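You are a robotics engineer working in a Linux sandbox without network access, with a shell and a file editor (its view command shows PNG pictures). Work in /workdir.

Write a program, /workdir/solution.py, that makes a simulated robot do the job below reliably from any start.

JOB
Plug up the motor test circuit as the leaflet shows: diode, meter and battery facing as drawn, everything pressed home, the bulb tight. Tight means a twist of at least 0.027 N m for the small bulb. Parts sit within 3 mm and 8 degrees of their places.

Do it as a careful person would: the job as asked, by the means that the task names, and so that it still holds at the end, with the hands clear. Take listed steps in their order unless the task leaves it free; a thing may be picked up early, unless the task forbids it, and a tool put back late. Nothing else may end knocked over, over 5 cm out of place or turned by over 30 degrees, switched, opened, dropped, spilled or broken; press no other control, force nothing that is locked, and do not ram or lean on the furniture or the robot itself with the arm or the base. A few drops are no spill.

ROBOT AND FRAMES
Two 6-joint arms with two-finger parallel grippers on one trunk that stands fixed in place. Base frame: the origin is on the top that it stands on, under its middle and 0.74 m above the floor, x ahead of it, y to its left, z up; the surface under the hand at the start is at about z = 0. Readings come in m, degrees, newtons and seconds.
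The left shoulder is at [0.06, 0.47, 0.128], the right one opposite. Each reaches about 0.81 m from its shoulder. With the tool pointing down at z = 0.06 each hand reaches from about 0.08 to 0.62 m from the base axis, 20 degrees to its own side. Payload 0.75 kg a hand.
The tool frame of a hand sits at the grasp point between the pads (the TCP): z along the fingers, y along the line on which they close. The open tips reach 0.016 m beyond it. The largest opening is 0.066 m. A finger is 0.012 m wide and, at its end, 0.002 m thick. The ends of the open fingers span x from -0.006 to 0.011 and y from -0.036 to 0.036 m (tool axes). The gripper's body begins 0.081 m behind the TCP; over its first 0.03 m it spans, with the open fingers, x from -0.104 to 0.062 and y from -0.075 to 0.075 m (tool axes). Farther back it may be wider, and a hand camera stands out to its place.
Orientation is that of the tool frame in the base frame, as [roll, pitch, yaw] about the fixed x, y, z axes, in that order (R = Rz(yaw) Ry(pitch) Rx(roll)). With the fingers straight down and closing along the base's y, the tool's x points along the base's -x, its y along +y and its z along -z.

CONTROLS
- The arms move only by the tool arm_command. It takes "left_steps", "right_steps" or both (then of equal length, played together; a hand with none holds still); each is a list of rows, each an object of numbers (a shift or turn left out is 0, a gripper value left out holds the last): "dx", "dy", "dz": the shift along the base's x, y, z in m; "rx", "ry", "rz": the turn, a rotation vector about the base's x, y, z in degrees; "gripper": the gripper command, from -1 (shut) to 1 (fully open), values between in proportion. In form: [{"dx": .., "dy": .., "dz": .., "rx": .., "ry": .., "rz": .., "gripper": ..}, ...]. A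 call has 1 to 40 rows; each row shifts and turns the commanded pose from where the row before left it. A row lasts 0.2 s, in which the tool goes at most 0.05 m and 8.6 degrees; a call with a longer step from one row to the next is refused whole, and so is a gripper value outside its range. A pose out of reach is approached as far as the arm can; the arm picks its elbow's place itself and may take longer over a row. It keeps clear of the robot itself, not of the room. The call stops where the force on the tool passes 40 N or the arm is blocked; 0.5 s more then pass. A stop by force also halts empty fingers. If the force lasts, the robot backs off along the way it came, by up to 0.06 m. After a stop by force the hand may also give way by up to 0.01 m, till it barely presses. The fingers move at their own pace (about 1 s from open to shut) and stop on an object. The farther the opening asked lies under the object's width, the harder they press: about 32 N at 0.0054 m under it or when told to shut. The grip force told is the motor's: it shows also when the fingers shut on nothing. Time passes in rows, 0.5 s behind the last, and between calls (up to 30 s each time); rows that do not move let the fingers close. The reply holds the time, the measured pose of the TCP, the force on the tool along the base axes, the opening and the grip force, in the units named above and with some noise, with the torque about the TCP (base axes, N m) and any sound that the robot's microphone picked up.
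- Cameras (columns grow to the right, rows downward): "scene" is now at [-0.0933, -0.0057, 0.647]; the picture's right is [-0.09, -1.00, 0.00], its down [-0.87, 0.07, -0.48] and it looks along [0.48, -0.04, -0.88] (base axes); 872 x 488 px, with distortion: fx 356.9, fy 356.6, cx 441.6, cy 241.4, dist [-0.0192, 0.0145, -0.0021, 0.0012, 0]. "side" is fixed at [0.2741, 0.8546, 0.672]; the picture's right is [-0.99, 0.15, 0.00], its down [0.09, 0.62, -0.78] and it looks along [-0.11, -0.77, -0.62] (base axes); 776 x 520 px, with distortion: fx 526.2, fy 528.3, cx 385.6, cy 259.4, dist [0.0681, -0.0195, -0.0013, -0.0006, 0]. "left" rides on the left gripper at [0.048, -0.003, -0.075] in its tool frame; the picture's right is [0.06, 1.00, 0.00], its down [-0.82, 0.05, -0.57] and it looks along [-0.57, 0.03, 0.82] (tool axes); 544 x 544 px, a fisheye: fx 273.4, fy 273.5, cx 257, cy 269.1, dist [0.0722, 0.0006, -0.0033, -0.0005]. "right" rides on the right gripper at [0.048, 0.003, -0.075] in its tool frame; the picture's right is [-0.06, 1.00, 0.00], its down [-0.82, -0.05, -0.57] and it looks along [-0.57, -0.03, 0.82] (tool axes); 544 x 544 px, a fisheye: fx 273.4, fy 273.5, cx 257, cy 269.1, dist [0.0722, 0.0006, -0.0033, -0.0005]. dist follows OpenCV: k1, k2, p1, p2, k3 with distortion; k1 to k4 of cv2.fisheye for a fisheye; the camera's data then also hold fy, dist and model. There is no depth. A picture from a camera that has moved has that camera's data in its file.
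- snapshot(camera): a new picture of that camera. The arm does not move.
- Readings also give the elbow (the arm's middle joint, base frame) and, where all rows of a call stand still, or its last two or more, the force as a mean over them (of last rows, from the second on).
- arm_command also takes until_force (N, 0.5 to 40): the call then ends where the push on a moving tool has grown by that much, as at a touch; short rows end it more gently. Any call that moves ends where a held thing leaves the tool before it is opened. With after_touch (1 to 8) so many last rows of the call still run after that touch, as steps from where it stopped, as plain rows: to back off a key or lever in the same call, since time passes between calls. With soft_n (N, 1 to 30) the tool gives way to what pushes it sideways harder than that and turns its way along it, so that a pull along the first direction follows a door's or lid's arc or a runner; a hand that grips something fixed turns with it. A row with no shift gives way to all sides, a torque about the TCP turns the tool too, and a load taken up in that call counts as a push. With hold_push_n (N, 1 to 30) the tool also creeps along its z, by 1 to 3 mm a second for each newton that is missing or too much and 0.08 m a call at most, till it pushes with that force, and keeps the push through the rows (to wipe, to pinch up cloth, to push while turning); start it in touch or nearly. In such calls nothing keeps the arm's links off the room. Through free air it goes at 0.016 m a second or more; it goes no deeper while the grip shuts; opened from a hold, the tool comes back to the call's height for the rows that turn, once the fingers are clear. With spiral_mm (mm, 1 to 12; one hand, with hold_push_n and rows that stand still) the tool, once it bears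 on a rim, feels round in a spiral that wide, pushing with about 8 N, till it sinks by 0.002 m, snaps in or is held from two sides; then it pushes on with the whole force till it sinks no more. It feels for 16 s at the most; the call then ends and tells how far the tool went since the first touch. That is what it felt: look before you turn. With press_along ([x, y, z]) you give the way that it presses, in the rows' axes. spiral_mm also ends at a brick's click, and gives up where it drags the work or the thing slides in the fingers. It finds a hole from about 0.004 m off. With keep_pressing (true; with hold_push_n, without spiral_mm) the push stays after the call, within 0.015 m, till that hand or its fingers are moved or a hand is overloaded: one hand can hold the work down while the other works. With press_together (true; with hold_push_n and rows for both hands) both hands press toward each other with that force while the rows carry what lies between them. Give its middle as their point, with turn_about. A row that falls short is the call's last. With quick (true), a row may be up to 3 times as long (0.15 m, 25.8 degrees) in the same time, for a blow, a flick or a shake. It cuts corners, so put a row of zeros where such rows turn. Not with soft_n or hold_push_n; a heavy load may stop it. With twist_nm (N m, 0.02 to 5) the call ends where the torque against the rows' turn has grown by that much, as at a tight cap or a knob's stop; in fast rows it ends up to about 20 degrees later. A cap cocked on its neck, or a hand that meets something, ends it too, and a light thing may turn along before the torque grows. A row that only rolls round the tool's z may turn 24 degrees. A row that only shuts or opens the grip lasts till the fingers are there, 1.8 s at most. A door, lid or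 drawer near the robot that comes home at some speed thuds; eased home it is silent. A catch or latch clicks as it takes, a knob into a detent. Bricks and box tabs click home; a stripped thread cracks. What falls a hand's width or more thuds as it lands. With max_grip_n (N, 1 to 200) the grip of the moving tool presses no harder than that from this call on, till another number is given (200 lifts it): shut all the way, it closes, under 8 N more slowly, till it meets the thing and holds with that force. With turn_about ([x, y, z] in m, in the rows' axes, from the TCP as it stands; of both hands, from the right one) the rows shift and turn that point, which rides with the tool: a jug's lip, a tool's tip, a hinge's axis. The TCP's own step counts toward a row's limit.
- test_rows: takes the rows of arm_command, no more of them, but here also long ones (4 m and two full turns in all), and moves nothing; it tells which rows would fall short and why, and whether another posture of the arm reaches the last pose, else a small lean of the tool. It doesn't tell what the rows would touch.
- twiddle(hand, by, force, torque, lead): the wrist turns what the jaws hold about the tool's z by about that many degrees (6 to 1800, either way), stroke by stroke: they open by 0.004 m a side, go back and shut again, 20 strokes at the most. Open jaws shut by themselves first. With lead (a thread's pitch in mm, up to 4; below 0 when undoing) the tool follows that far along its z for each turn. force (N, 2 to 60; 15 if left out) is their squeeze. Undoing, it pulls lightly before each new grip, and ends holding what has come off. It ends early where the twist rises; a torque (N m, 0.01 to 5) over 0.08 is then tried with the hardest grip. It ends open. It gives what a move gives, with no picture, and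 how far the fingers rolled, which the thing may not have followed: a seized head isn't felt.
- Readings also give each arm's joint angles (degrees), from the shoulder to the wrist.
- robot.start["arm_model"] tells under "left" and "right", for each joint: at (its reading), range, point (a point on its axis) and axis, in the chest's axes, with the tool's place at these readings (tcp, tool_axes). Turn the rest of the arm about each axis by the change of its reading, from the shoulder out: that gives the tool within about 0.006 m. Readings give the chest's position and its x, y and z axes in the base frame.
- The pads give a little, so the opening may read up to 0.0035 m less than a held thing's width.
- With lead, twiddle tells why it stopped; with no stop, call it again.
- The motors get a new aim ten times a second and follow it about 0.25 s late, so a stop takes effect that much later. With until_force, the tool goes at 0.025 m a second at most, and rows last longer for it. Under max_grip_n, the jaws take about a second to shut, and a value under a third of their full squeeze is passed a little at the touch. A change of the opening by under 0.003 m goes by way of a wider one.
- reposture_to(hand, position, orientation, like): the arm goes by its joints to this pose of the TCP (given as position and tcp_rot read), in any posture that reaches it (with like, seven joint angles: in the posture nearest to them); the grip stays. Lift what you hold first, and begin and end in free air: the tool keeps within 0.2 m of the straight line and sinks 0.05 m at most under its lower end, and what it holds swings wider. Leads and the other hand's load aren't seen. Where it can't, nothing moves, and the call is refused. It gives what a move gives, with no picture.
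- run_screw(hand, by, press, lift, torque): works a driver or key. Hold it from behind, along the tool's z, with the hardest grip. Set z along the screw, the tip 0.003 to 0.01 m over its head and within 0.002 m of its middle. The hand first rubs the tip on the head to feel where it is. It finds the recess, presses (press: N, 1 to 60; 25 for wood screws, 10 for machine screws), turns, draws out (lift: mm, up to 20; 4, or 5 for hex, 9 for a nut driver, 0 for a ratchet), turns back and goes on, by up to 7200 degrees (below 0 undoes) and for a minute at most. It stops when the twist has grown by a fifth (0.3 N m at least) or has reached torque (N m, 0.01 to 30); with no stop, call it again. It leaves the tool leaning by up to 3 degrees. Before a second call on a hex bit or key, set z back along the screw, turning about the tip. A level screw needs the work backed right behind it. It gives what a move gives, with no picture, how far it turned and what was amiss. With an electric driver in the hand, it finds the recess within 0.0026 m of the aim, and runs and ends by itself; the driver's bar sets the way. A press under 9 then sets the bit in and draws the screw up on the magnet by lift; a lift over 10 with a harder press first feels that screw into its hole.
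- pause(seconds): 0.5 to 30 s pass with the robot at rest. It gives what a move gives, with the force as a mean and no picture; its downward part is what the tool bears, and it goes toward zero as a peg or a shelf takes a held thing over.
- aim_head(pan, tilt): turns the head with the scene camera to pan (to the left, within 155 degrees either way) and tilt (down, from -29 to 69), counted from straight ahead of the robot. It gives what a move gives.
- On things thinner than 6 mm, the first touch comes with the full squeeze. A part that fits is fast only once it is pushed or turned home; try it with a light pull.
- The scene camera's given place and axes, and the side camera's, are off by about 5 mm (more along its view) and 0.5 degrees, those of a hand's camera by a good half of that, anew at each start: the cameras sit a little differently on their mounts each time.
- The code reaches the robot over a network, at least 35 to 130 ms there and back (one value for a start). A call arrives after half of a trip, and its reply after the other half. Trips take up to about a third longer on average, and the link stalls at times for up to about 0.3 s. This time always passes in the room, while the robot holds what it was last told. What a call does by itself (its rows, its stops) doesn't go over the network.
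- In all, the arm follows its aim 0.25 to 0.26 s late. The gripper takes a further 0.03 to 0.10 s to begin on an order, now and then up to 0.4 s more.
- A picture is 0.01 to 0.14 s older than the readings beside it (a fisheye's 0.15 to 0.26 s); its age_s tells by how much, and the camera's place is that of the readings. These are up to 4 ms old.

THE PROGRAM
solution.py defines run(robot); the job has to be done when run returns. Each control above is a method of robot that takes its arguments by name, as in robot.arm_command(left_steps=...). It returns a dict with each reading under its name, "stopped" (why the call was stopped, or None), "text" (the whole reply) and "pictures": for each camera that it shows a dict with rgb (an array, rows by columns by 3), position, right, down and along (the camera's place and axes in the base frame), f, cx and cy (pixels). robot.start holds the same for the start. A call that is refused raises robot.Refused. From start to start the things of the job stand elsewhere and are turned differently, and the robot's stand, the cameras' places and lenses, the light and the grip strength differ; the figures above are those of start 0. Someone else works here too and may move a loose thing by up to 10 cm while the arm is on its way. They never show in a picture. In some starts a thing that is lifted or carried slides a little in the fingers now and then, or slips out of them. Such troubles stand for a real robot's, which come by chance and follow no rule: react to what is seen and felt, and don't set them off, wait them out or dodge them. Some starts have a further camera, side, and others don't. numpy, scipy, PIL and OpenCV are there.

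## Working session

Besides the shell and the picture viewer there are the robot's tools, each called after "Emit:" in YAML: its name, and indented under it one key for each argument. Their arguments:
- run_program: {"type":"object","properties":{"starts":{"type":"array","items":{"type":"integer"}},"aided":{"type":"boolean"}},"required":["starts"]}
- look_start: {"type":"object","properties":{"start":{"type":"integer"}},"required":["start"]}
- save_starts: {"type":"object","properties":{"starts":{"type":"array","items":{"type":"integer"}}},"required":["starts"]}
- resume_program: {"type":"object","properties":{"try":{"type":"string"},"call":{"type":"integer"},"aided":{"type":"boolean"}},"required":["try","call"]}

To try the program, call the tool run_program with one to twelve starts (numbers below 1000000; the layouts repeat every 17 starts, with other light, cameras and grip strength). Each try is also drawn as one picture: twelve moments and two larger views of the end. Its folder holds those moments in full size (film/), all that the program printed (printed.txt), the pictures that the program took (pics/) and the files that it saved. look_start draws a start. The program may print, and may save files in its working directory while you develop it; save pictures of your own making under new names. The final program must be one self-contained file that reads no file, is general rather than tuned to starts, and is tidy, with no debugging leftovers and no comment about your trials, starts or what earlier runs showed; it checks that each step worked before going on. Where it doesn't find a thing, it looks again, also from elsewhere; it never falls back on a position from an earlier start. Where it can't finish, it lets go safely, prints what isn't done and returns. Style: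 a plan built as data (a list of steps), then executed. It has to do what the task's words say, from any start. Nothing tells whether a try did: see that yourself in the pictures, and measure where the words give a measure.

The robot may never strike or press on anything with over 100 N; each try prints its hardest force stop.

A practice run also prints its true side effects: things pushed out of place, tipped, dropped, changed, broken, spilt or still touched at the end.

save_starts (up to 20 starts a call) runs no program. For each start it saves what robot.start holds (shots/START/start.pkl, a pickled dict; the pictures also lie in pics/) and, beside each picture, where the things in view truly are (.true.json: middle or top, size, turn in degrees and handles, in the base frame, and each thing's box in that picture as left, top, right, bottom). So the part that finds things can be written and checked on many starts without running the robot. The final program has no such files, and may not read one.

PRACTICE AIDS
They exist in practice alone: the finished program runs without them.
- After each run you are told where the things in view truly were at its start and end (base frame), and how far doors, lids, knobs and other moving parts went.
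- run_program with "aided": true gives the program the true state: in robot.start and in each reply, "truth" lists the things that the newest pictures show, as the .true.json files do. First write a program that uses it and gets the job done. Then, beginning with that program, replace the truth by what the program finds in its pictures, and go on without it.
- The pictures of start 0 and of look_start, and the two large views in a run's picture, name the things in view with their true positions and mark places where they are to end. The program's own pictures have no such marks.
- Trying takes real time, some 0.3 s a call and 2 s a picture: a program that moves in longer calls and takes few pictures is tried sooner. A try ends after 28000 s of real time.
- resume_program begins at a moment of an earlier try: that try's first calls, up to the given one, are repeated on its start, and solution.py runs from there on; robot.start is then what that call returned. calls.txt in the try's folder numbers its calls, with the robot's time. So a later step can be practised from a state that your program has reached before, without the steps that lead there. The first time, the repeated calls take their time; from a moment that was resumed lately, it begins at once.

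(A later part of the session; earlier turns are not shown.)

View /workdir/v/a.png

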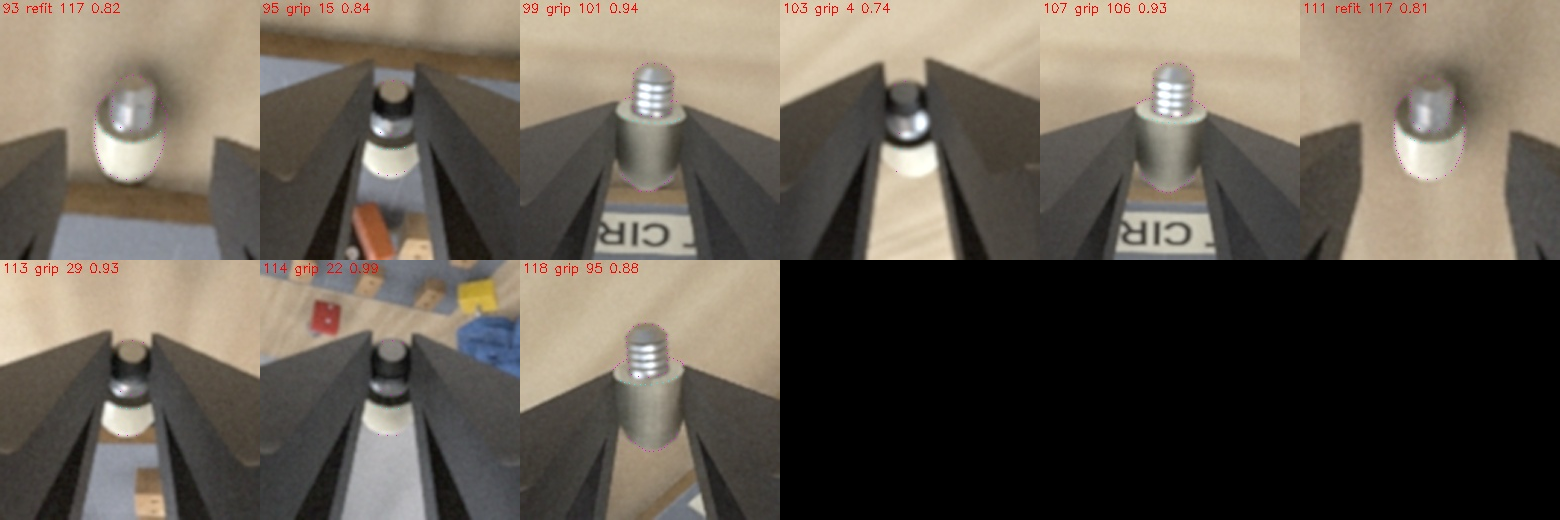

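```bash
cd /workdir/dev; ls; wc -l src/*; cat src/10_head* src/20_body* src/30_parts*
```

```text
__pycache__
basic.py
bd0.py
boot.py
build.py
cal0.py
cal1.py
calls.py
cam0.py
crops.py
dbg.py
dec.py
dec2.py
drv.py
ds.py
ev1.py
evcal.py
evcal2.py
evcal3.py
evgrip.py
evpass.py
evplan.py
evreach.py
evsv.py
evsv2.py
full.py
head.txt
idle.py
ins.py
kin.py
pick.py
res.sh
res.tpl
resid.py
sag.py
sag2.py
sag3.py
sag4.py
sheet.py
slid.py
sol.py
src
src_old1
src_old2
src_old3
stiff.py
sv.py
t1.py
t2.py
t3.py
t4.py
t5.py
t6.py
tips.py
trace.py
tru.py
x.py
x2.py
x3.py
   121 src/10_head.py
   191 src/20_body.py
   109 src/30_parts.py
    37 src/35_hand.py
   422 src/40_vision.py
   224 src/50_arm.py
   146 src/55_calib.py
    49 src/58_survey.py
   141 src/60_space.py
   223 src/70_grasp.py
   141 src/75_scout.py
   311 src/80_job.py
    72 src/90_plan.py
  2187 total
"""Plugs up the motor test circuit in the order of its leaflet.

The arms are first calibrated against the sockets of the board.  Each part is then found by
its colour, measured by fitting its model to pictures of the hand cameras, picked up, passed
from hand to hand until it is held the right way up, set in its place and pressed home.
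Poses are 4 x 4 matrices in the bench frame: the table top under the middle of the board,
x ahead, y to the left, z up.  Lengths are in metres, those of the models in millimetres.
"""
import copy
import itertools
from contextlib import contextmanager, suppress
from dataclasses import dataclass, field
from functools import cache, cached_property

import cv2
import numpy as np
from scipy.ndimage import gaussian_filter
from scipy.optimize import least_squares
from scipy.spatial import ConvexHull
from scipy.spatial.transform import Rotation

MM = 0.001
DEG = np.pi / 180
HANDS = ("left", "right")
OTHER = {"left": "right", "right": "left"}
X, Y, Z = np.eye(3)
inverse = np.linalg.inv


class Setback(Exception):
    """Something did not go as meant; the step can be begun again."""


# ---------------------------------------------------------------- poses

def turn(vector):
    return cv2.Rodrigues(np.asarray(vector, float))[0]


def turn_vector(rotation):
    return Rotation.from_matrix(rotation[:3, :3]).as_rotvec()


def pose(rotation=np.eye(3), place=(0, 0, 0)):
    matrix = np.eye(4)
    matrix[:3, :3], matrix[:3, 3] = rotation, place
    return matrix


def shift(places):
    matrices = np.zeros(np.shape(places)[:-1] + (4, 4)) + np.eye(4)
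    matrices[..., :3, 3] = places
    return matrices


def apply(matrices, points):
    origins = matrices[..., None, :3, 3] if matrices.ndim > 2 else matrices[:3, 3]
    return points @ np.swapaxes(matrices[..., :3, :3], -1, -2) + origins


def about(axis, angles):
    """The poses turned by each of the angles about the x, y or z axis."""
    matrices = np.zeros(np.shape(angles) + (4, 4)) + np.eye(4)
    i, j = (np.argmax(axis) + 1) % 3, (np.argmax(axis) + 2) % 3
    matrices[..., i, i] = matrices[..., j, j] = np.cos(angles)
    matrices[..., j, i], matrices[..., i, j] = np.sin(angles), -np.sin(angles)
    return matrices


def products(*choices):
    """All products of one pose out of each of the choices, in their order."""
    poses = np.eye(4)[None]
    for choice in choices:
        poses = (poses[:, None] @ np.reshape(choice, (1, -1, 4, 4))).reshape(-1, 4, 4)
    return poses


def unit(vectors):
    return vectors / np.maximum(np.linalg.norm(vectors, axis=-1, keepdims=True), 1e-12)


def axes_from(z, y):
    """The rotation with this z axis, and its y axis as near to the given one as can be."""
    z = unit(np.asarray(z, float))
    y = unit(y - z * (y @ z))
    return np.array([np.cross(y, z), y, z]).T


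def nudge(vector):
    """The pose of a shift (first three numbers) and a turn (last three)."""
    return pose(turn(vector[3:]), vector[:3])


def as_vector(matrix):
    return np.r_[matrix[:3, 3], turn_vector(matrix)]


def angle(a, b):
    return np.arccos(np.clip((np.sum(a[..., :3, :3] * b[..., :3, :3], (-2, -1)) - 1) / 2, -1, 1))


def distance(a, b):
    return np.linalg.norm(a[..., :3, 3] - b[..., :3, 3], axis=-1)


def between(a, b, share):
    rotation = turn(share * turn_vector(b[:3, :3] @ a[:3, :3].T)) @ a[:3, :3]
    return pose(rotation, a[:3, 3] + share * (b[:3, 3] - a[:3, 3]))


def sphere(count):
    """Directions spread evenly all round."""
    z = 1 - (2 * np.arange(count) + 1) / count
    around = np.arange(count) * np.pi * (3 - np.sqrt(5))
    return np.c_[np.sqrt(1 - z * z) * np.cos(around), np.sqrt(1 - z * z) * np.sin(around), z]


def lattice(*axes):
    return np.stack(np.meshgrid(*axes, indexing="ij"), -1).reshape(-1, len(axes))


# ---------------------------------------------------------------- solid models

@dataclass
class Piece:
    """A convex solid: a stack of rings of corners, anticlockwise and from the bottom up."""
    rings: np.ndarray
    colour: str = ""
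    bevel: float = 0.0


def stack(*floors, colour="", bevel=0.0):
    rings = [[(x, y, z) for x, y in outline] for outline, z in floors]
    return Piece(np.array(rings, float) * MM, colour, bevel * MM)


def prism(outline, bottom, top, colour="", bevel=0.0):
    return stack((outline, bottom), (outline, top), colour=colour, bevel=bevel)


def rectangle(length, width, x=0.0, y=0.0):
    return [(x + i * length / 2, y + j * width / 2) for i, j in ((-1, -1), (1, -1), (1, 1), (-1, 1))]


def box(length, width, bottom, top, colour="", x=0.0, y=0.0, bevel=0.0):
    return prism(rectangle(length, width, x, y), bottom, top, colour, bevel)


def lathe(profile, colour="", x=0.0, y=0.0, sides=16):
    around = (np.arange(sides) + 0.5) * 2 * np.pi / sides
    rings = [np.c_[x + r * np.cos(around), y + r * np.sin(around), np.full(sides, z)] for r, z in profile]
    return Piece(np.array(rings) * MM, colour)


def mark(outline, level, colour="white"):
    return prism(outline, level, level + 0.1, colour)


def moved(piece, matrix):
    return Piece(apply(matrix, piece.rings), piece.colour, piece.bevel)


SIGHTS = sphere(300)


class Solid:
    """A union of convex pieces, given by the planes of their faces and each piece's first face."""

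    def __init__(self, normals, levels, firsts):
        self.normals, self.levels, self.firsts = normals, levels, firsts

    def gaps(self, points):
        """How far the points lie outside the solid; below zero inside."""
        heights = self.normals @ points.reshape(-1, 3).T - self.levels[:, None]
        tops = [heights[a:b].max(0) for a, b in zip(self.firsts, [*self.firsts[1:], None])]
        return np.min(tops, 0).reshape(points.shape[:-1])

    def hits(self, eye, points, margin=0.0):
        """Where the rays from the eye enter each piece, as a share of the way to the points."""
        slopes = (points - eye) @ self.normals.T
        shares = (self.levels + margin - self.normals @ eye) / np.where(slopes == 0, 1e-12, slopes)
        enter = np.maximum.reduceat(np.where(slopes < 0, shares, -np.inf), self.firsts, axis=-1)
        leave = np.minimum.reduceat(np.where(slopes >= 0, shares, np.inf), self.firsts, axis=-1)
        return np.where((enter < leave) & (leave > 0), enter, np.inf)

    def at(self, place):
        normals = self.normals @ place[:3, :3].T
        return Solid(normals, self.levels + normals @ place[:3, 3], self.firsts)

    def near(self, point, radius):
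        """Those of the pieces that come within the radius of the point, and at least one."""
        gaps = np.maximum.reduceat(self.normals @ point - self.levels, self.firsts)
        counts = np.diff([*self.firsts, len(self.levels)])
        keep = gaps <= max(radius, gaps.min())
        faces = np.repeat(keep, counts)
        return Solid(self.normals[faces], self.levels[faces], np.cumsum(counts[keep]) - counts[keep])


def joined(solids):
    starts = np.cumsum([0] + [len(solid.levels) for solid in solids])
    return Solid(np.vstack([solid.normals for solid in solids]), np.hstack([solid.levels for solid in solids]),
                 np.hstack([solid.firsts + start for solid, start in zip(solids, starts)]))


class Body(Solid):
    """A solid with colours, and with points strewn over its edges and faces."""

    def __init__(self, *pieces, spacing=1.5 * MM):
        self.pieces, self.spacing = pieces, spacing
        self.faces = [(index, corners) for index, piece in enumerate(pieces) for corners in self.facets(piece)]
        normals = unit(np.array([np.cross(c, np.roll(c, -1, 0)).sum(0) for _, c in self.faces]))
        super().__init__(normals, np.array([np.max(c @ n) for (_, c), n in zip(self.faces, normals)]),
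                         np.searchsorted([index for index, _ in self.faces], np.arange(len(pieces))))
        self.corners = np.vstack([piece.rings.reshape(-1, 3) for piece in pieces])
        self.colours = np.array([piece.colour for piece in pieces] + [""])
        self.bevels = np.array([piece.bevel for piece in pieces])
        self.middle = (self.corners.min(0) + self.corners.max(0)) / 2
        self.radius = np.linalg.norm(self.corners - self.middle, axis=1).max()

    @staticmethod
    def facets(piece):
        rings = piece.rings
        yield rings[0, ::-1]
        yield rings[-1]
        for low, high in zip(rings, rings[1:]):
            for i in range(len(low)):
                yield np.array([low[i - 1], low[i], high[i], high[i - 1]])

    def first_piece(self, eye, points):
        """The piece that the eye sees in the direction of each point, or -1."""
        shares = self.hits(eye, points)
        return np.where(np.isfinite(shares.min(-1)), shares.argmin(-1), -1)

    @cached_property
    def cloud(self):
        """Points all over the body, to test it against other solids."""
        return np.vstack([self.corners, self.edges[0], self.skin[0]])

    @cached_property
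    def edges(self):
        """Points on the edges: place, direction, the two faces' normals, piece and length."""
        waiting, rows = {}, []
        for (index, corners), normal in zip(self.faces, self.normals):
            for a, b in zip(corners, np.roll(corners, -1, 0)):
                other = waiting.pop((index, b.tobytes(), a.tobytes()), None)
                length = np.linalg.norm(b - a)
                if other is None:
                    waiting[index, a.tobytes(), b.tobytes()] = normal
                elif length > 0.3 * MM:
                    count = max(1, round(length / self.spacing))
                    rows += [np.r_[a + (b - a) * (i + 0.5) / count, (b - a) / length, normal, other, index,
                                   length / count] for i in range(count)]
        rows = np.array(rows)
        return rows[:, 0:3], rows[:, 3:6], rows[:, 6:9], rows[:, 9:12], rows[:, 12].astype(int), rows[:, 13]

    def outline(self, eye):
        """The edges seen from the eye: points, outward directions, whether on a rim, lengths, colours."""
        points, along, first, second, piece, length = self.edges
        sight = unit(points - eye)
        facing = np.sum(first * sight, 1), np.sum(second * sight, 1)
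        rim = (facing[0] < 0) != (facing[1] < 0)
        fold = (np.maximum(*facing) < -0.12) & (np.sum(first * second, 1) < 0.6)
        across = np.cross(along, sight)
        slant = np.linalg.norm(across, axis=1)
        keep = (rim | fold) & (slant > 0.3)
        points, piece, rim, ridge, length = (a[keep] for a in (points, piece, rim, first + second, length * slant))
        out = unit(across[keep] * np.sum(across[keep] * ridge, 1, keepdims=True))
        bevel = self.bevels[piece, None]
        points = points + bevel * (np.where(rim[:, None], out, unit(ridge)) - 1.25 * ridge)
        inner, outer = (self.first_piece(eye, points + side * out) for side in (-0.45 * MM, 0.45 * MM + bevel))
        keep = (inner == piece) & np.where(rim, self.colours[outer] != self.colours[piece], outer == piece)
        return points[keep], out[keep], rim[keep], length[keep] / MM, self.colours[piece[keep]]

    @cached_property
    def skin(self):
        """Points on the open faces: place, normal, piece and area."""
        rows = []
        for index, piece in enumerate(self.pieces):
            fans = [(c[0], c[i], c[i + 1]) for j, c in self.faces if j == index for i in range(1, len(c) - 1)]
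            a, b, c = np.array(fans).transpose(1, 0, 2)
            normals = np.cross(b - a, c - a)
            areas = np.linalg.norm(normals, axis=1) / 2
            count = int(np.clip(areas.sum() / (2 * self.spacing) ** 2, 24, 320))
            k = np.arange(count) + 0.5
            fan = np.searchsorted(np.cumsum(areas), k * areas.sum() / count)
            u, v = k * 0.754878 % 1, k * 0.569840 % 1
            u, v = np.where(u + v > 1, [1 - u, 1 - v], [u, v])[..., None]
            places = a[fan] + u * (b - a)[fan] + v * (c - a)[fan]
            rows.append(np.c_[places, unit(normals[fan]), np.full(count, index), np.full(count, areas.sum() / count)])
        rows = np.vstack(rows)
        rows = rows[self.gaps(rows[:, :3] + 0.05 * MM * rows[:, 3:6]) > 0]
        return rows[:, 0:3], rows[:, 3:6], rows[:, 6].astype(int), rows[:, 7]

    @cached_property
    def exposure(self):
        """For each of the SIGHTS, the area that each point of the skin shows."""
        places, normals, _, areas = self.skin
        free = [self.hits(self.middle + 0.15 * d, places + 0.05 * MM * normals).min(1) > 0.9999 for d in SIGHTS]
        return (np.maximum(SIGHTS @ normals.T, 0) * areas / MM ** 2 * free).astype(np.float32)

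    @cached_property
    def sketches(self):
        """For each of the SIGHTS, some points of the outline with outward directions and weights."""
        rows = []
        for direction in SIGHTS:
            points, out, rim, length, colour = self.outline(self.middle + 0.15 * direction)
            weight = np.cumsum(length * np.where(rim, 1, 0.5) * np.where(colour == "steel", 0.7, 1))
            chosen = np.searchsorted(weight, (np.arange(80) + 0.5) * weight[-1] / 80)
            rows.append(np.c_[points[chosen], out[chosen], np.full(80, weight[-1] / 80)])
        return np.float32(rows)


# ---------------------------------------------------------------- the parts

@dataclass(eq=False)
class Kind:
    """A sort of part.  Its origin is in the middle of the face on which it sits, z up."""
    name: str
    body: Body
    core: np.ndarray
    symmetry: int = 2
    squeeze: float = 200

    @property
    def colour(self):
        return self.body.pieces[0].colour

    @property
    def chief_colours(self):
        return {"meter": ("teal", "white"), "battery": ("orange", "label")}.get(self.name, (self.colour,))

    @property
    def reach(self):
        return np.linalg.norm(self.body.corners - self.core, axis=1).max()

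    @property
    def girth(self):
        """The mean size of the first and chief piece."""
        return max(np.ptp(self.body.pieces[0].rings, axis=(0, 1)).mean(), self.body.radius * 0.7)

    @cached_property
    def attitudes(self):
        """Rotations that cover all ways in which the part can lie."""
        spins = np.arange(0, 360 / self.symmetry, 18) if self.symmetry else [0]
        return np.array([axes_from(d, Z) @ turn(spin * DEG * Z) for d in sphere(130) for spin in spins])

    @cached_property
    def resting(self):
        """The rotations in which the part can lie on a level surface."""
        ups = [X, Z, -Z]
        if self.symmetry:
            hull = ConvexHull(self.body.corners)
            a, b, c = hull.points[hull.simplices].transpose(1, 0, 2)
            areas = np.linalg.norm(np.cross(b - a, c - a), axis=1) / 2
            ups += [-X, Y, -Y]
            for i in np.argsort(-areas):
                up = -hull.equations[i, :3]
                if areas[i] > 150 * MM ** 2 and abs(up[0]) < 0.1 and np.max(np.array(ups) @ up) < np.cos(4 * DEG):
                    ups.append(up)
        return np.array([turn(yaw * DEG * Z) @ axes_from(up, np.roll(up, 1) + 0.1).T
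                         for up in ups for yaw in range(0, 360, 10 if self.symmetry or up[0] else 360)])


def plug(name, length, width, height, colour, *more, symmetry=2, core=None):
    pins = [lathe([(0.7, -13.8), (1.75, -11), (1.75, 0)], "steel", x=x, sides=10) for x in (-9.5, 9.5)]
    body = Body(box(length, width, 0, height, colour, bevel=0.8), *pins, *more)
    return Kind(name, body, (core or height / 2) * MM * Z, symmetry)


def blade(bearing):
    around = np.arange(14) * 2 * np.pi / 14
    outline = np.c_[18.9 + 15.5 * np.cos(around), 12.1 * np.sin(around) * (1 + 0.1 * np.cos(around))]
    return moved(prism(outline, -0.4, 0.4, "lime"), about(Z, bearing * DEG) @ shift(3.75 * MM * Z) @ about(X, 20 * DEG))


LINK = plug("link", 32, 14, 22, "black", mark(rectangle(26, 1.4), 22))
DIODE = plug("diode", 36, 20, 22, "blue", mark(rectangle(9, 1.8, x=-10.5), 22),
             mark([(-6, -6.5), (5, 0), (-6, 6.5)], 22), mark(rectangle(2.6, 13, x=6.3), 22),
             mark(rectangle(7.4, 1.8, x=11.3), 22), symmetry=1)
RESISTOR = plug("resistor", 36, 20, 22, "purple", mark(rectangle(16, 8), 22),
                mark(rectangle(7, 1.8, x=-11.5), 22), mark(rectangle(7, 1.8, x=11.5), 22))
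FUSE = plug("fuse", 36, 20, 22, "green", mark(rectangle(30, 1.8), 22),
            *[mark(rectangle(16, 1.4, y=y), 22) for y in (-3.6, 3.6)],
            *[mark(rectangle(1.4, 5.8, x=x), 22) for x in (-7.3, 7.3)])
METER = plug("meter", 46, 34, 24, "teal", mark(rectangle(40.5, 21, y=3.7), 24), symmetry=1)
HOLDER = plug("bulb holder", 36, 20, 14, "white", lathe([(7, 14), (7, 26)], "brass"))
CONTROL = plug("speed control", 36, 30, 20, "yellow", lathe([(3, 20), (3, 29), (1.8, 32)], "steel", sides=12))
MOTOR = plug("motor", 38, 34, 14, "red", lathe([(14, 14), (14, 52)], "steel", sides=24),
             lathe([(5, 52), (5, 54)], "steel", sides=12), lathe([(1, 54), (1, 66)], "steel", sides=8))
BATTERY = plug("battery", 56, 30, 12, "orange", box(45, 26, 12, 29, "label", x=-1.5, bevel=1.0),
               mark(rectangle(12.6, 24.6, x=-17.1), 29, "black"), mark(rectangle(2.4, 24.6, x=19.2), 29, "black"),
               lathe([(5.6, 29), (5.6, 29.1)], "cream", x=11.5, y=-4.2),
               *[box(3.4, 7, 17, 24, "steel", x=22.7, y=y) for y in (-6.3, 6.3)], symmetry=1, core=13)
BULB = Kind("bulb", Body(lathe([(7.5, 0), (7.7, 9), (6.6, 14.5), (3.2, 19)], "cream", sides=20),
                         lathe([(3, -9), (4.2, -7.5), (4.2, 0)], "steel", sides=12)), 9 * MM * Z, 0, 18)
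KNOB = Kind("knob", Body(lathe([(10.9, 0), (10.9, 13), (9.9, 15)], "black", sides=24),
                         lathe([(7.7, 15), (7.7, 15.1)], "steel", sides=24)), 7.5 * MM * Z, 0)
PROPELLER = Kind("propeller", Body(lathe([(6, 0), (6, 6), (5, 8.5), (3.5, 10.5)], "lime"), *map(blade, (0, 120, 240))),
                 5 * MM * Z, 3)
# From the easiest to tell apart to the hardest.
KINDS = [METER, CONTROL, RESISTOR, BATTERY, MOTOR, PROPELLER, FUSE, DIODE, HOLDER, BULB, LINK, KNOB]
# Where both fingertips can press on a part: how far apart, and how high up.
SHOULDERS = {LINK: (14, 22), DIODE: (16, 22), RESISTOR: (16, 22), FUSE: (16, 22), METER: (22, 24), HOLDER: (24, 14),
             CONTROL: (24, 20), MOTOR: (17, 52), BATTERY: (22, 29), KNOB: (8, 15), PROPELLER: (0, 10.5)}

# ---------------------------------------------------------------- the bench

BOARD_TOP = 36 * MM
SOCKETS = lattice([56, 0, -56], [108, 36, -36, -108], [36]).reshape(3, 4, 3) * MM
BLOCKS = lattice([90, 20, -50], [-320, -230, 230, 320], [28]) * MM
FIXTURE = Body(box(290, 740, -20, 12, x=-13), box(180, 300, 0, 36), box(192, 84, 0, 26), box(60, 314, 0, 26),
               *[box(22, 40, 0, z, x=x, y=y) for x, y, z in BLOCKS / MM],
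               lathe([(11, 0), (11, 26)], x=-120, y=230, sides=8), box(3000, 3000, -100, 0))
# The leaflet on its stand, and a keep-out bank for whatever lies on either side of it.
BACKDROP = Body(stack((rectangle(215, 430, x=272), 0), (rectangle(55, 430, x=345), 275)),
                stack((rectangle(270, 1300, x=365), 0), (rectangle(240, 1300, x=380), 110)))
# The camera's pole and the feet of the arms, in the robot's base frame.
STANDS = Body(lathe([(55, 0), (55, 25)], sides=8), lathe([(25, 0), (25, 700)], sides=8),
              *[lathe([(r, 0), (r, top)], x=60, y=y, sides=8) for y in (-470, 470) for r, top in ((110, 8), (72, 165))])
```

```bash
cd /workdir/dev; cat src/35_hand* src/50_arm*
```

```text
# ---------------------------------------------------------------- the hands

WIDEST = 66 * MM
TIP = np.array([2.75, 0, 16]) * MM
TIP_WIDTH = 11.5 * MM


def finger(side):
    """A finger in the tool's frame, with the hand shut: a wedge that grows from its tip."""
    sections = ((-45, -10, 23, 24), (16, -3, 8.5, 2))
    wedge = stack(*[(rectangle(high - low, thick, (low + high) / 2, side * thick / 2), z)
                    for z, low, high, thick in sections])
    return Body(wedge, box(46, 26, -81, -42, x=11, y=side * 13), spacing=4 * MM)


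FINGERS = {side: finger(side) for side in (-1, 1)}
PALM = Body(box(70, 150, -125, -78, x=5), box(106, 56, -135, -78, x=-53), box(34, 36, -110, -65, x=47),
            box(90, 90, -235, -125), spacing=14 * MM)
LIMB = Body(box(70, 70, 40, 335), spacing=35 * MM)


def finger_solid(opening):
    return joined([body.at(shift(side * opening / 2 * Y)) for side, body in FINGERS.items()])


def hand_solid(opening):
    return joined([finger_solid(opening), PALM])


def finger_cloud(opening):
    return np.vstack([body.cloud + side * opening / 2 * Y for side, body in FINGERS.items()])


def hand_cloud(opening):
    return np.vstack([finger_cloud(opening), PALM.cloud])


# ---------------------------------------------------------------- the arms

UPPER_ARM, FOREARM, WRIST, BEND = 0.30585, 0.3, 0.1999, 11.227 * DEG
LOWEST = np.array([-170, -95, 28, -168, 15, -168]) * DEG
HIGHEST = np.array([170, 67, 160, 168, 120, 168]) * DEG
# How far the command must lead each joint to overcome its friction; then, for each metre of
# lever that the arm's weight has on the joint, how much that lead grows and how far the joint sags.
PLAY = np.array([0.13, 0.55, 0.4, 0.12, 0.17, 0.18]) * DEG
BINDING = np.array([0, 0.9, 0, 0, 0, 0]) * DEG
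SAG = np.array([0, 2.2, 1.4, 6.0, 1.15, 0]) * DEG
# How far the robot eases the command off after a push.
GIVE = 7 * MM
FULL_ROLL = 162 * DEG


def given_camera(picture):
    return pose(axes_from(picture["along"], np.array(picture["down"])), picture["position"])


class Arm:
    """The geometry of an arm with its calibration, and its state as last read."""

    def __init__(self, hand, start):
        self.hand, self.side = hand, 1 if hand == "right" else -1
        self.shoulder = np.array([0.06, -0.47 * self.side, 0.128])
        self.base, self.offsets = np.eye(4), np.zeros(6)
        self.mount = inverse(self.given_tool(start)) @ given_camera(start["pictures"][hand])
        self.eye, self.white = self.mount, np.full(3, 200.0)
        self.q = self.aim = self.solve(self.given_tool(start))
        self.load, self.grasp, self.mishaps = None, None, []
        self.read(start)

    def given_tool(self, reply):
        rotation = Rotation.from_euler("xyz", reply[self.hand + "_tcp_rot"], degrees=True)
        return pose(rotation.as_matrix(), reply[self.hand + "_position"])

    def read(self, reply):
        self.q = self.solve(self.given_tool(reply))
        self.aim = self.q + np.clip(self.aim - self.q, -self.play(self.q), self.play(self.q))
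        self.opening = reply[self.hand + "_opening"]

    def links(self, q):
        """The poses of upper arm, forearm and tool in the robot's base frame."""
        q = np.moveaxis(q, -1, 0)
        upper = shift(self.shoulder) @ about(Z, self.side * q[0]) @ about(Y, q[1] + BEND)
        fore = upper @ shift(UPPER_ARM * Z) @ about(Y, q[2] - BEND)
        wrist = fore @ shift(FOREARM * Z) @ about(Z, self.side * q[3]) @ about(Y, q[4]) @ about(Z, self.side * q[5])
        return upper, fore, wrist @ shift(WRIST * Z)

    def solve(self, tools):
        """The joint angles for these tool poses in the robot's base frame."""
        x, y, z = np.moveaxis(tools[..., :3, 3] - WRIST * tools[..., :3, 2] - self.shoulder, -1, 0)
        heading = np.arctan2(y, x)
        bend = np.arccos(np.clip((x * x + y * y + z * z - UPPER_ARM ** 2 - FOREARM ** 2) / (2 * UPPER_ARM * FOREARM), -1, 1))
        lean = np.arctan2(np.hypot(x, y), z) - np.arctan2(FOREARM * np.sin(bend), UPPER_ARM + FOREARM * np.cos(bend))
        w = about(Y, -lean - bend) @ about(Z, -heading) @ tools
        return np.stack([self.side * heading, lean - BEND, bend + BEND, self.side * np.arctan2(w[..., 1, 2], w[..., 0, 2]),
                         np.arccos(np.clip(w[..., 2, 2], -1, 1)), self.side * np.arctan2(w[..., 2, 1], -w[..., 2, 0])], -1)

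    def tool_at(self, q):
        return self.base @ self.links(q + self.offsets)[2]

    def joints_for(self, tools):
        return self.solve(inverse(self.base) @ tools) - self.offsets

    @property
    def tool(self):
        return self.tool_at(self.q)

    def strain(self, tools):
        """A cost that grows as these poses near the joints' limits, the shoulder or an earlier mishap."""
        q = self.joints_for(tools)
        palm = apply(tools, PALM.corners[:24]) - apply(self.base, self.shoulder)
        spare = np.linalg.norm(np.maximum(palm, [-1, -1, 0.037]) - 0.037 * Z, axis=-1).min(-1, keepdims=True)
        room = np.minimum(q - LOWEST, HIGHEST - q) / (np.array([20, 10, 20, 20, 15, 15]) * DEG)
        room = np.concatenate([room, (spare - 0.106) / 0.035, (spare - 0.106) / 0.035], -1)
        mishaps = sum((distance(tools, tool) < 25 * MM) & (angle(tools, tool) < 25 * DEG) for tool in self.mishaps)
        return np.where(room.min(-1) > 0, np.sum(np.maximum(1 - room, 0) ** 2, -1) + 2 * mishaps, np.inf)

    def cloud(self, q):
        """Points on the forearm, the hand and its load at each of these joint angles."""
        _, fore, tool = (self.base @ link for link in self.links(q + self.offsets))
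        points = [hand_cloud(self.opening)[::4]] + ([apply(self.load.place, self.load.kind.body.corners[::3])] if self.load else [])
        return np.concatenate([apply(fore, LIMB.cloud[::2]), apply(tool, np.vstack(points))], -2)

    def solid(self, q, loaded=True):
        upper, fore, tool = (self.base @ link for link in self.links(q + self.offsets))
        load = [self.load.kind.body.at(tool @ self.load.place)] if self.load and loaded else []
        return joined([LIMB.at(upper), LIMB.at(fore), hand_solid(self.opening).at(tool), *load])

    def levers(self, q):
        _, fore, tool = self.links(q + 1e-5 * np.eye(7, 6))
        heights = tool[:, 2, 3] - 0.12 * tool[:, 2, 2] + 0.8 * fore[:, 2, 3]
        return (heights[6] - heights[:6]) / 1e-5

    def play(self, q):
        return PLAY + BINDING * np.abs(self.levers(q))

    def command(self, aim):
        """The commanded pose under which the joints sag to the aim."""
        return self.links(aim - SAG * self.levers(aim))[2]

    def slacken(self, rise=0.0):
        """Notes that the robot has made the measured pose the commanded one, and then given way upward."""
        self.aim = self.solve(shift(rise * Z) @ self.links(self.q)[2]) + SAG * self.levers(self.q)

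    def rows_to(self, aim):
        a, b = self.command(self.aim), self.command(aim)
        count = int(max(distance(a, b) / 0.049, angle(a, b) / (8.5 * DEG))) + 1
        step = np.r_[b[:3, 3] - a[:3, 3], turn_vector(b @ inverse(a)) / DEG] / count
        self.aim = aim
        return [dict(zip(("dx", "dy", "dz", "rx", "ry", "rz"), step.tolist())) for _ in range(count)]

    def rows_along(self, path):
        """Rows that take the joints along a path; each joint is led by its play."""
        rows = []
        for last, q in zip([self.q, *path], path):
            rows += self.rows_to(q + np.where(np.abs(q - last) > 0.02 * DEG, np.sign(q - last) * self.play(q), self.aim - last))
        return rows


def eased(count):
    """Shares of a way for so many rows, with a gentle start and end."""
    steps = np.r_[0.5, np.ones(count), 0.5, 0.2]
    return np.cumsum(steps) / steps.sum()


class Rig:
    """The robot's controls, in terms of the bench frame."""

    def __init__(self, robot):
        self.robot = robot
        self.arms = [Arm(hand, robot.start) for hand in HANDS]
        self.snaps = 0

    def other(self, arm):
        return self.arms[arm is self.arms[0]]

    def call(self, control, **arguments):
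        try:
            reply = getattr(self.robot, control)(**arguments)
        except self.robot.Refused as refusal:
            raise Setback(f"{control} was refused: {refusal}") from refusal
        for arm in self.arms:
            arm.read(reply)
        self.snaps += "snap" in reply.get("heard", "")
        return reply

    def play(self, arm, rows, **options):
        for first in range(0, len(rows), 40):
            reply = self.call("arm_command", **{arm.hand + "_steps": rows[first:first + 40]}, **options)
            if reply["stopped"] or "out of reach" in reply["text"]:
                arm.slacken()
                raise Setback(f"the {arm.hand} arm was stopped: {reply['stopped'] or 'out of reach'}")
        return reply

    def run_along(self, arm, path):
        rows = arm.rows_along(path)
        lead = arm.aim - path[-1]
        self.play(arm, rows)
        arm.aim = arm.q + lead

    def follow(self, arm, corners):
        """Moves the joints in straight lines through these joint angles, slowing down at each."""
        shares = np.linspace(0, 1, 9)[1:]
        fine = np.vstack([arm.q] + [a + shares[:, None] * (b - a) for a, b in zip([arm.q, *corners], corners)])
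        tools = arm.tool_at(fine)
        rows = np.array([max(distance(a, b) / 0.045, angle(a, b) / (8 * DEG)) for a, b in zip(tools, tools[1:])])
        rows = np.r_[0, np.cumsum(rows + 0.3 * np.isin(np.arange(len(rows)) % 8, (0, 7)))]
        self.run_along(arm, np.array([np.interp(eased(int(rows[-1])) * rows[-1], rows, joint) for joint in fine.T]).T)

    def glide(self, arm, goal, pace=15 * MM):
        """Moves the tool in a straight line, by about the pace in each row."""
        start = arm.tool
        rows = max(distance(start, goal) / pace, angle(start, goal) / (6 * DEG))
        tools = np.array([between(start, goal, share) for share in (eased(int(rows)) if rows > 0.7 else [1])])
        path = arm.joints_for(tools)
        if np.abs(np.diff([arm.q, *path], axis=0)).max() > 40 * DEG or path[:, 2].min() < BEND + DEG:
            raise Setback(f"the {arm.hand} arm cannot go there in a straight line")
        self.run_along(arm, path)

    def approach(self, arm, goal, way, distances=(12 * MM, 4 * MM, 0), within=1.1 * MM):
        """Comes up to a pose along a direction, in stages of which each mends the error of the last."""
        for short in distances:
            self.glide(arm, shift(-short * way) @ goal, 10 * MM)
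        goal = shift(-distances[-1] * way) @ goal
        for most in (14 * MM, 9 * MM, 6 * MM):
            if distance(arm.tool, goal) > most:
                raise Setback(f"the {arm.hand} hand is held up")
            if distance(arm.tool, goal) > within:
                self.glide(arm, goal)

    def bear_down(self, arm, push, rows=({"dx": 0},) * 12, **options):
        """Plays the rows while the tool is lowered until it pushes with this force."""
        reply = self.call("arm_command", **{arm.hand + "_steps": list(rows)}, hold_push_n=push,
                          press_along=[0, 0, -1], **options)
        arm.slacken(GIVE if reply["stopped"] else 0)
        return reply

    def wind(self, arm, twist):
        """Rolls the wrist clockwise to its end; tells how far it got and whether the twist stopped it."""
        start = arm.side * arm.q[5]
        count = int((FULL_ROLL - start) / (10 * DEG))
        row = dict(zip(("rx", "ry", "rz"), (10 * arm.command(arm.aim)[:3, 2]).tolist()))
        reply = self.bear_down(arm, 1.5, [row] * count + [{"dx": 0}], twist_nm=twist)
        return arm.side * arm.q[5] - start, "torque" in (reply["stopped"] or "")

    def spread(self, arm, opening):
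        rows = [{"gripper": float(np.clip(2 * opening / WIDEST - 1, -1, 1))}]
        if all(self.call("arm_command", **{arm.hand + "_steps": rows})["stopped"] for _ in range(3)):
            raise Setback(f"the {arm.hand} fingers are held up")

    def shut(self, arm, force):
        """Takes the strain off the joints, so that the hand will not creep, and shuts the fingers."""
        self.play(arm, arm.rows_to(arm.q) + [{"gripper": -1}], max_grip_n=force)

    def look(self, arm, slack=0.7 * MM):
        """A view from the camera of this hand."""
        picture = self.robot.snapshot(camera=arm.hand)["pictures"][arm.hand]
        other = self.other(arm)
        blockers = [finger_solid(arm.opening).at(arm.tool), other.solid(other.q, loaded=False)]
        return View(picture, arm.tool @ arm.eye, arm.white, blockers, slack)
```

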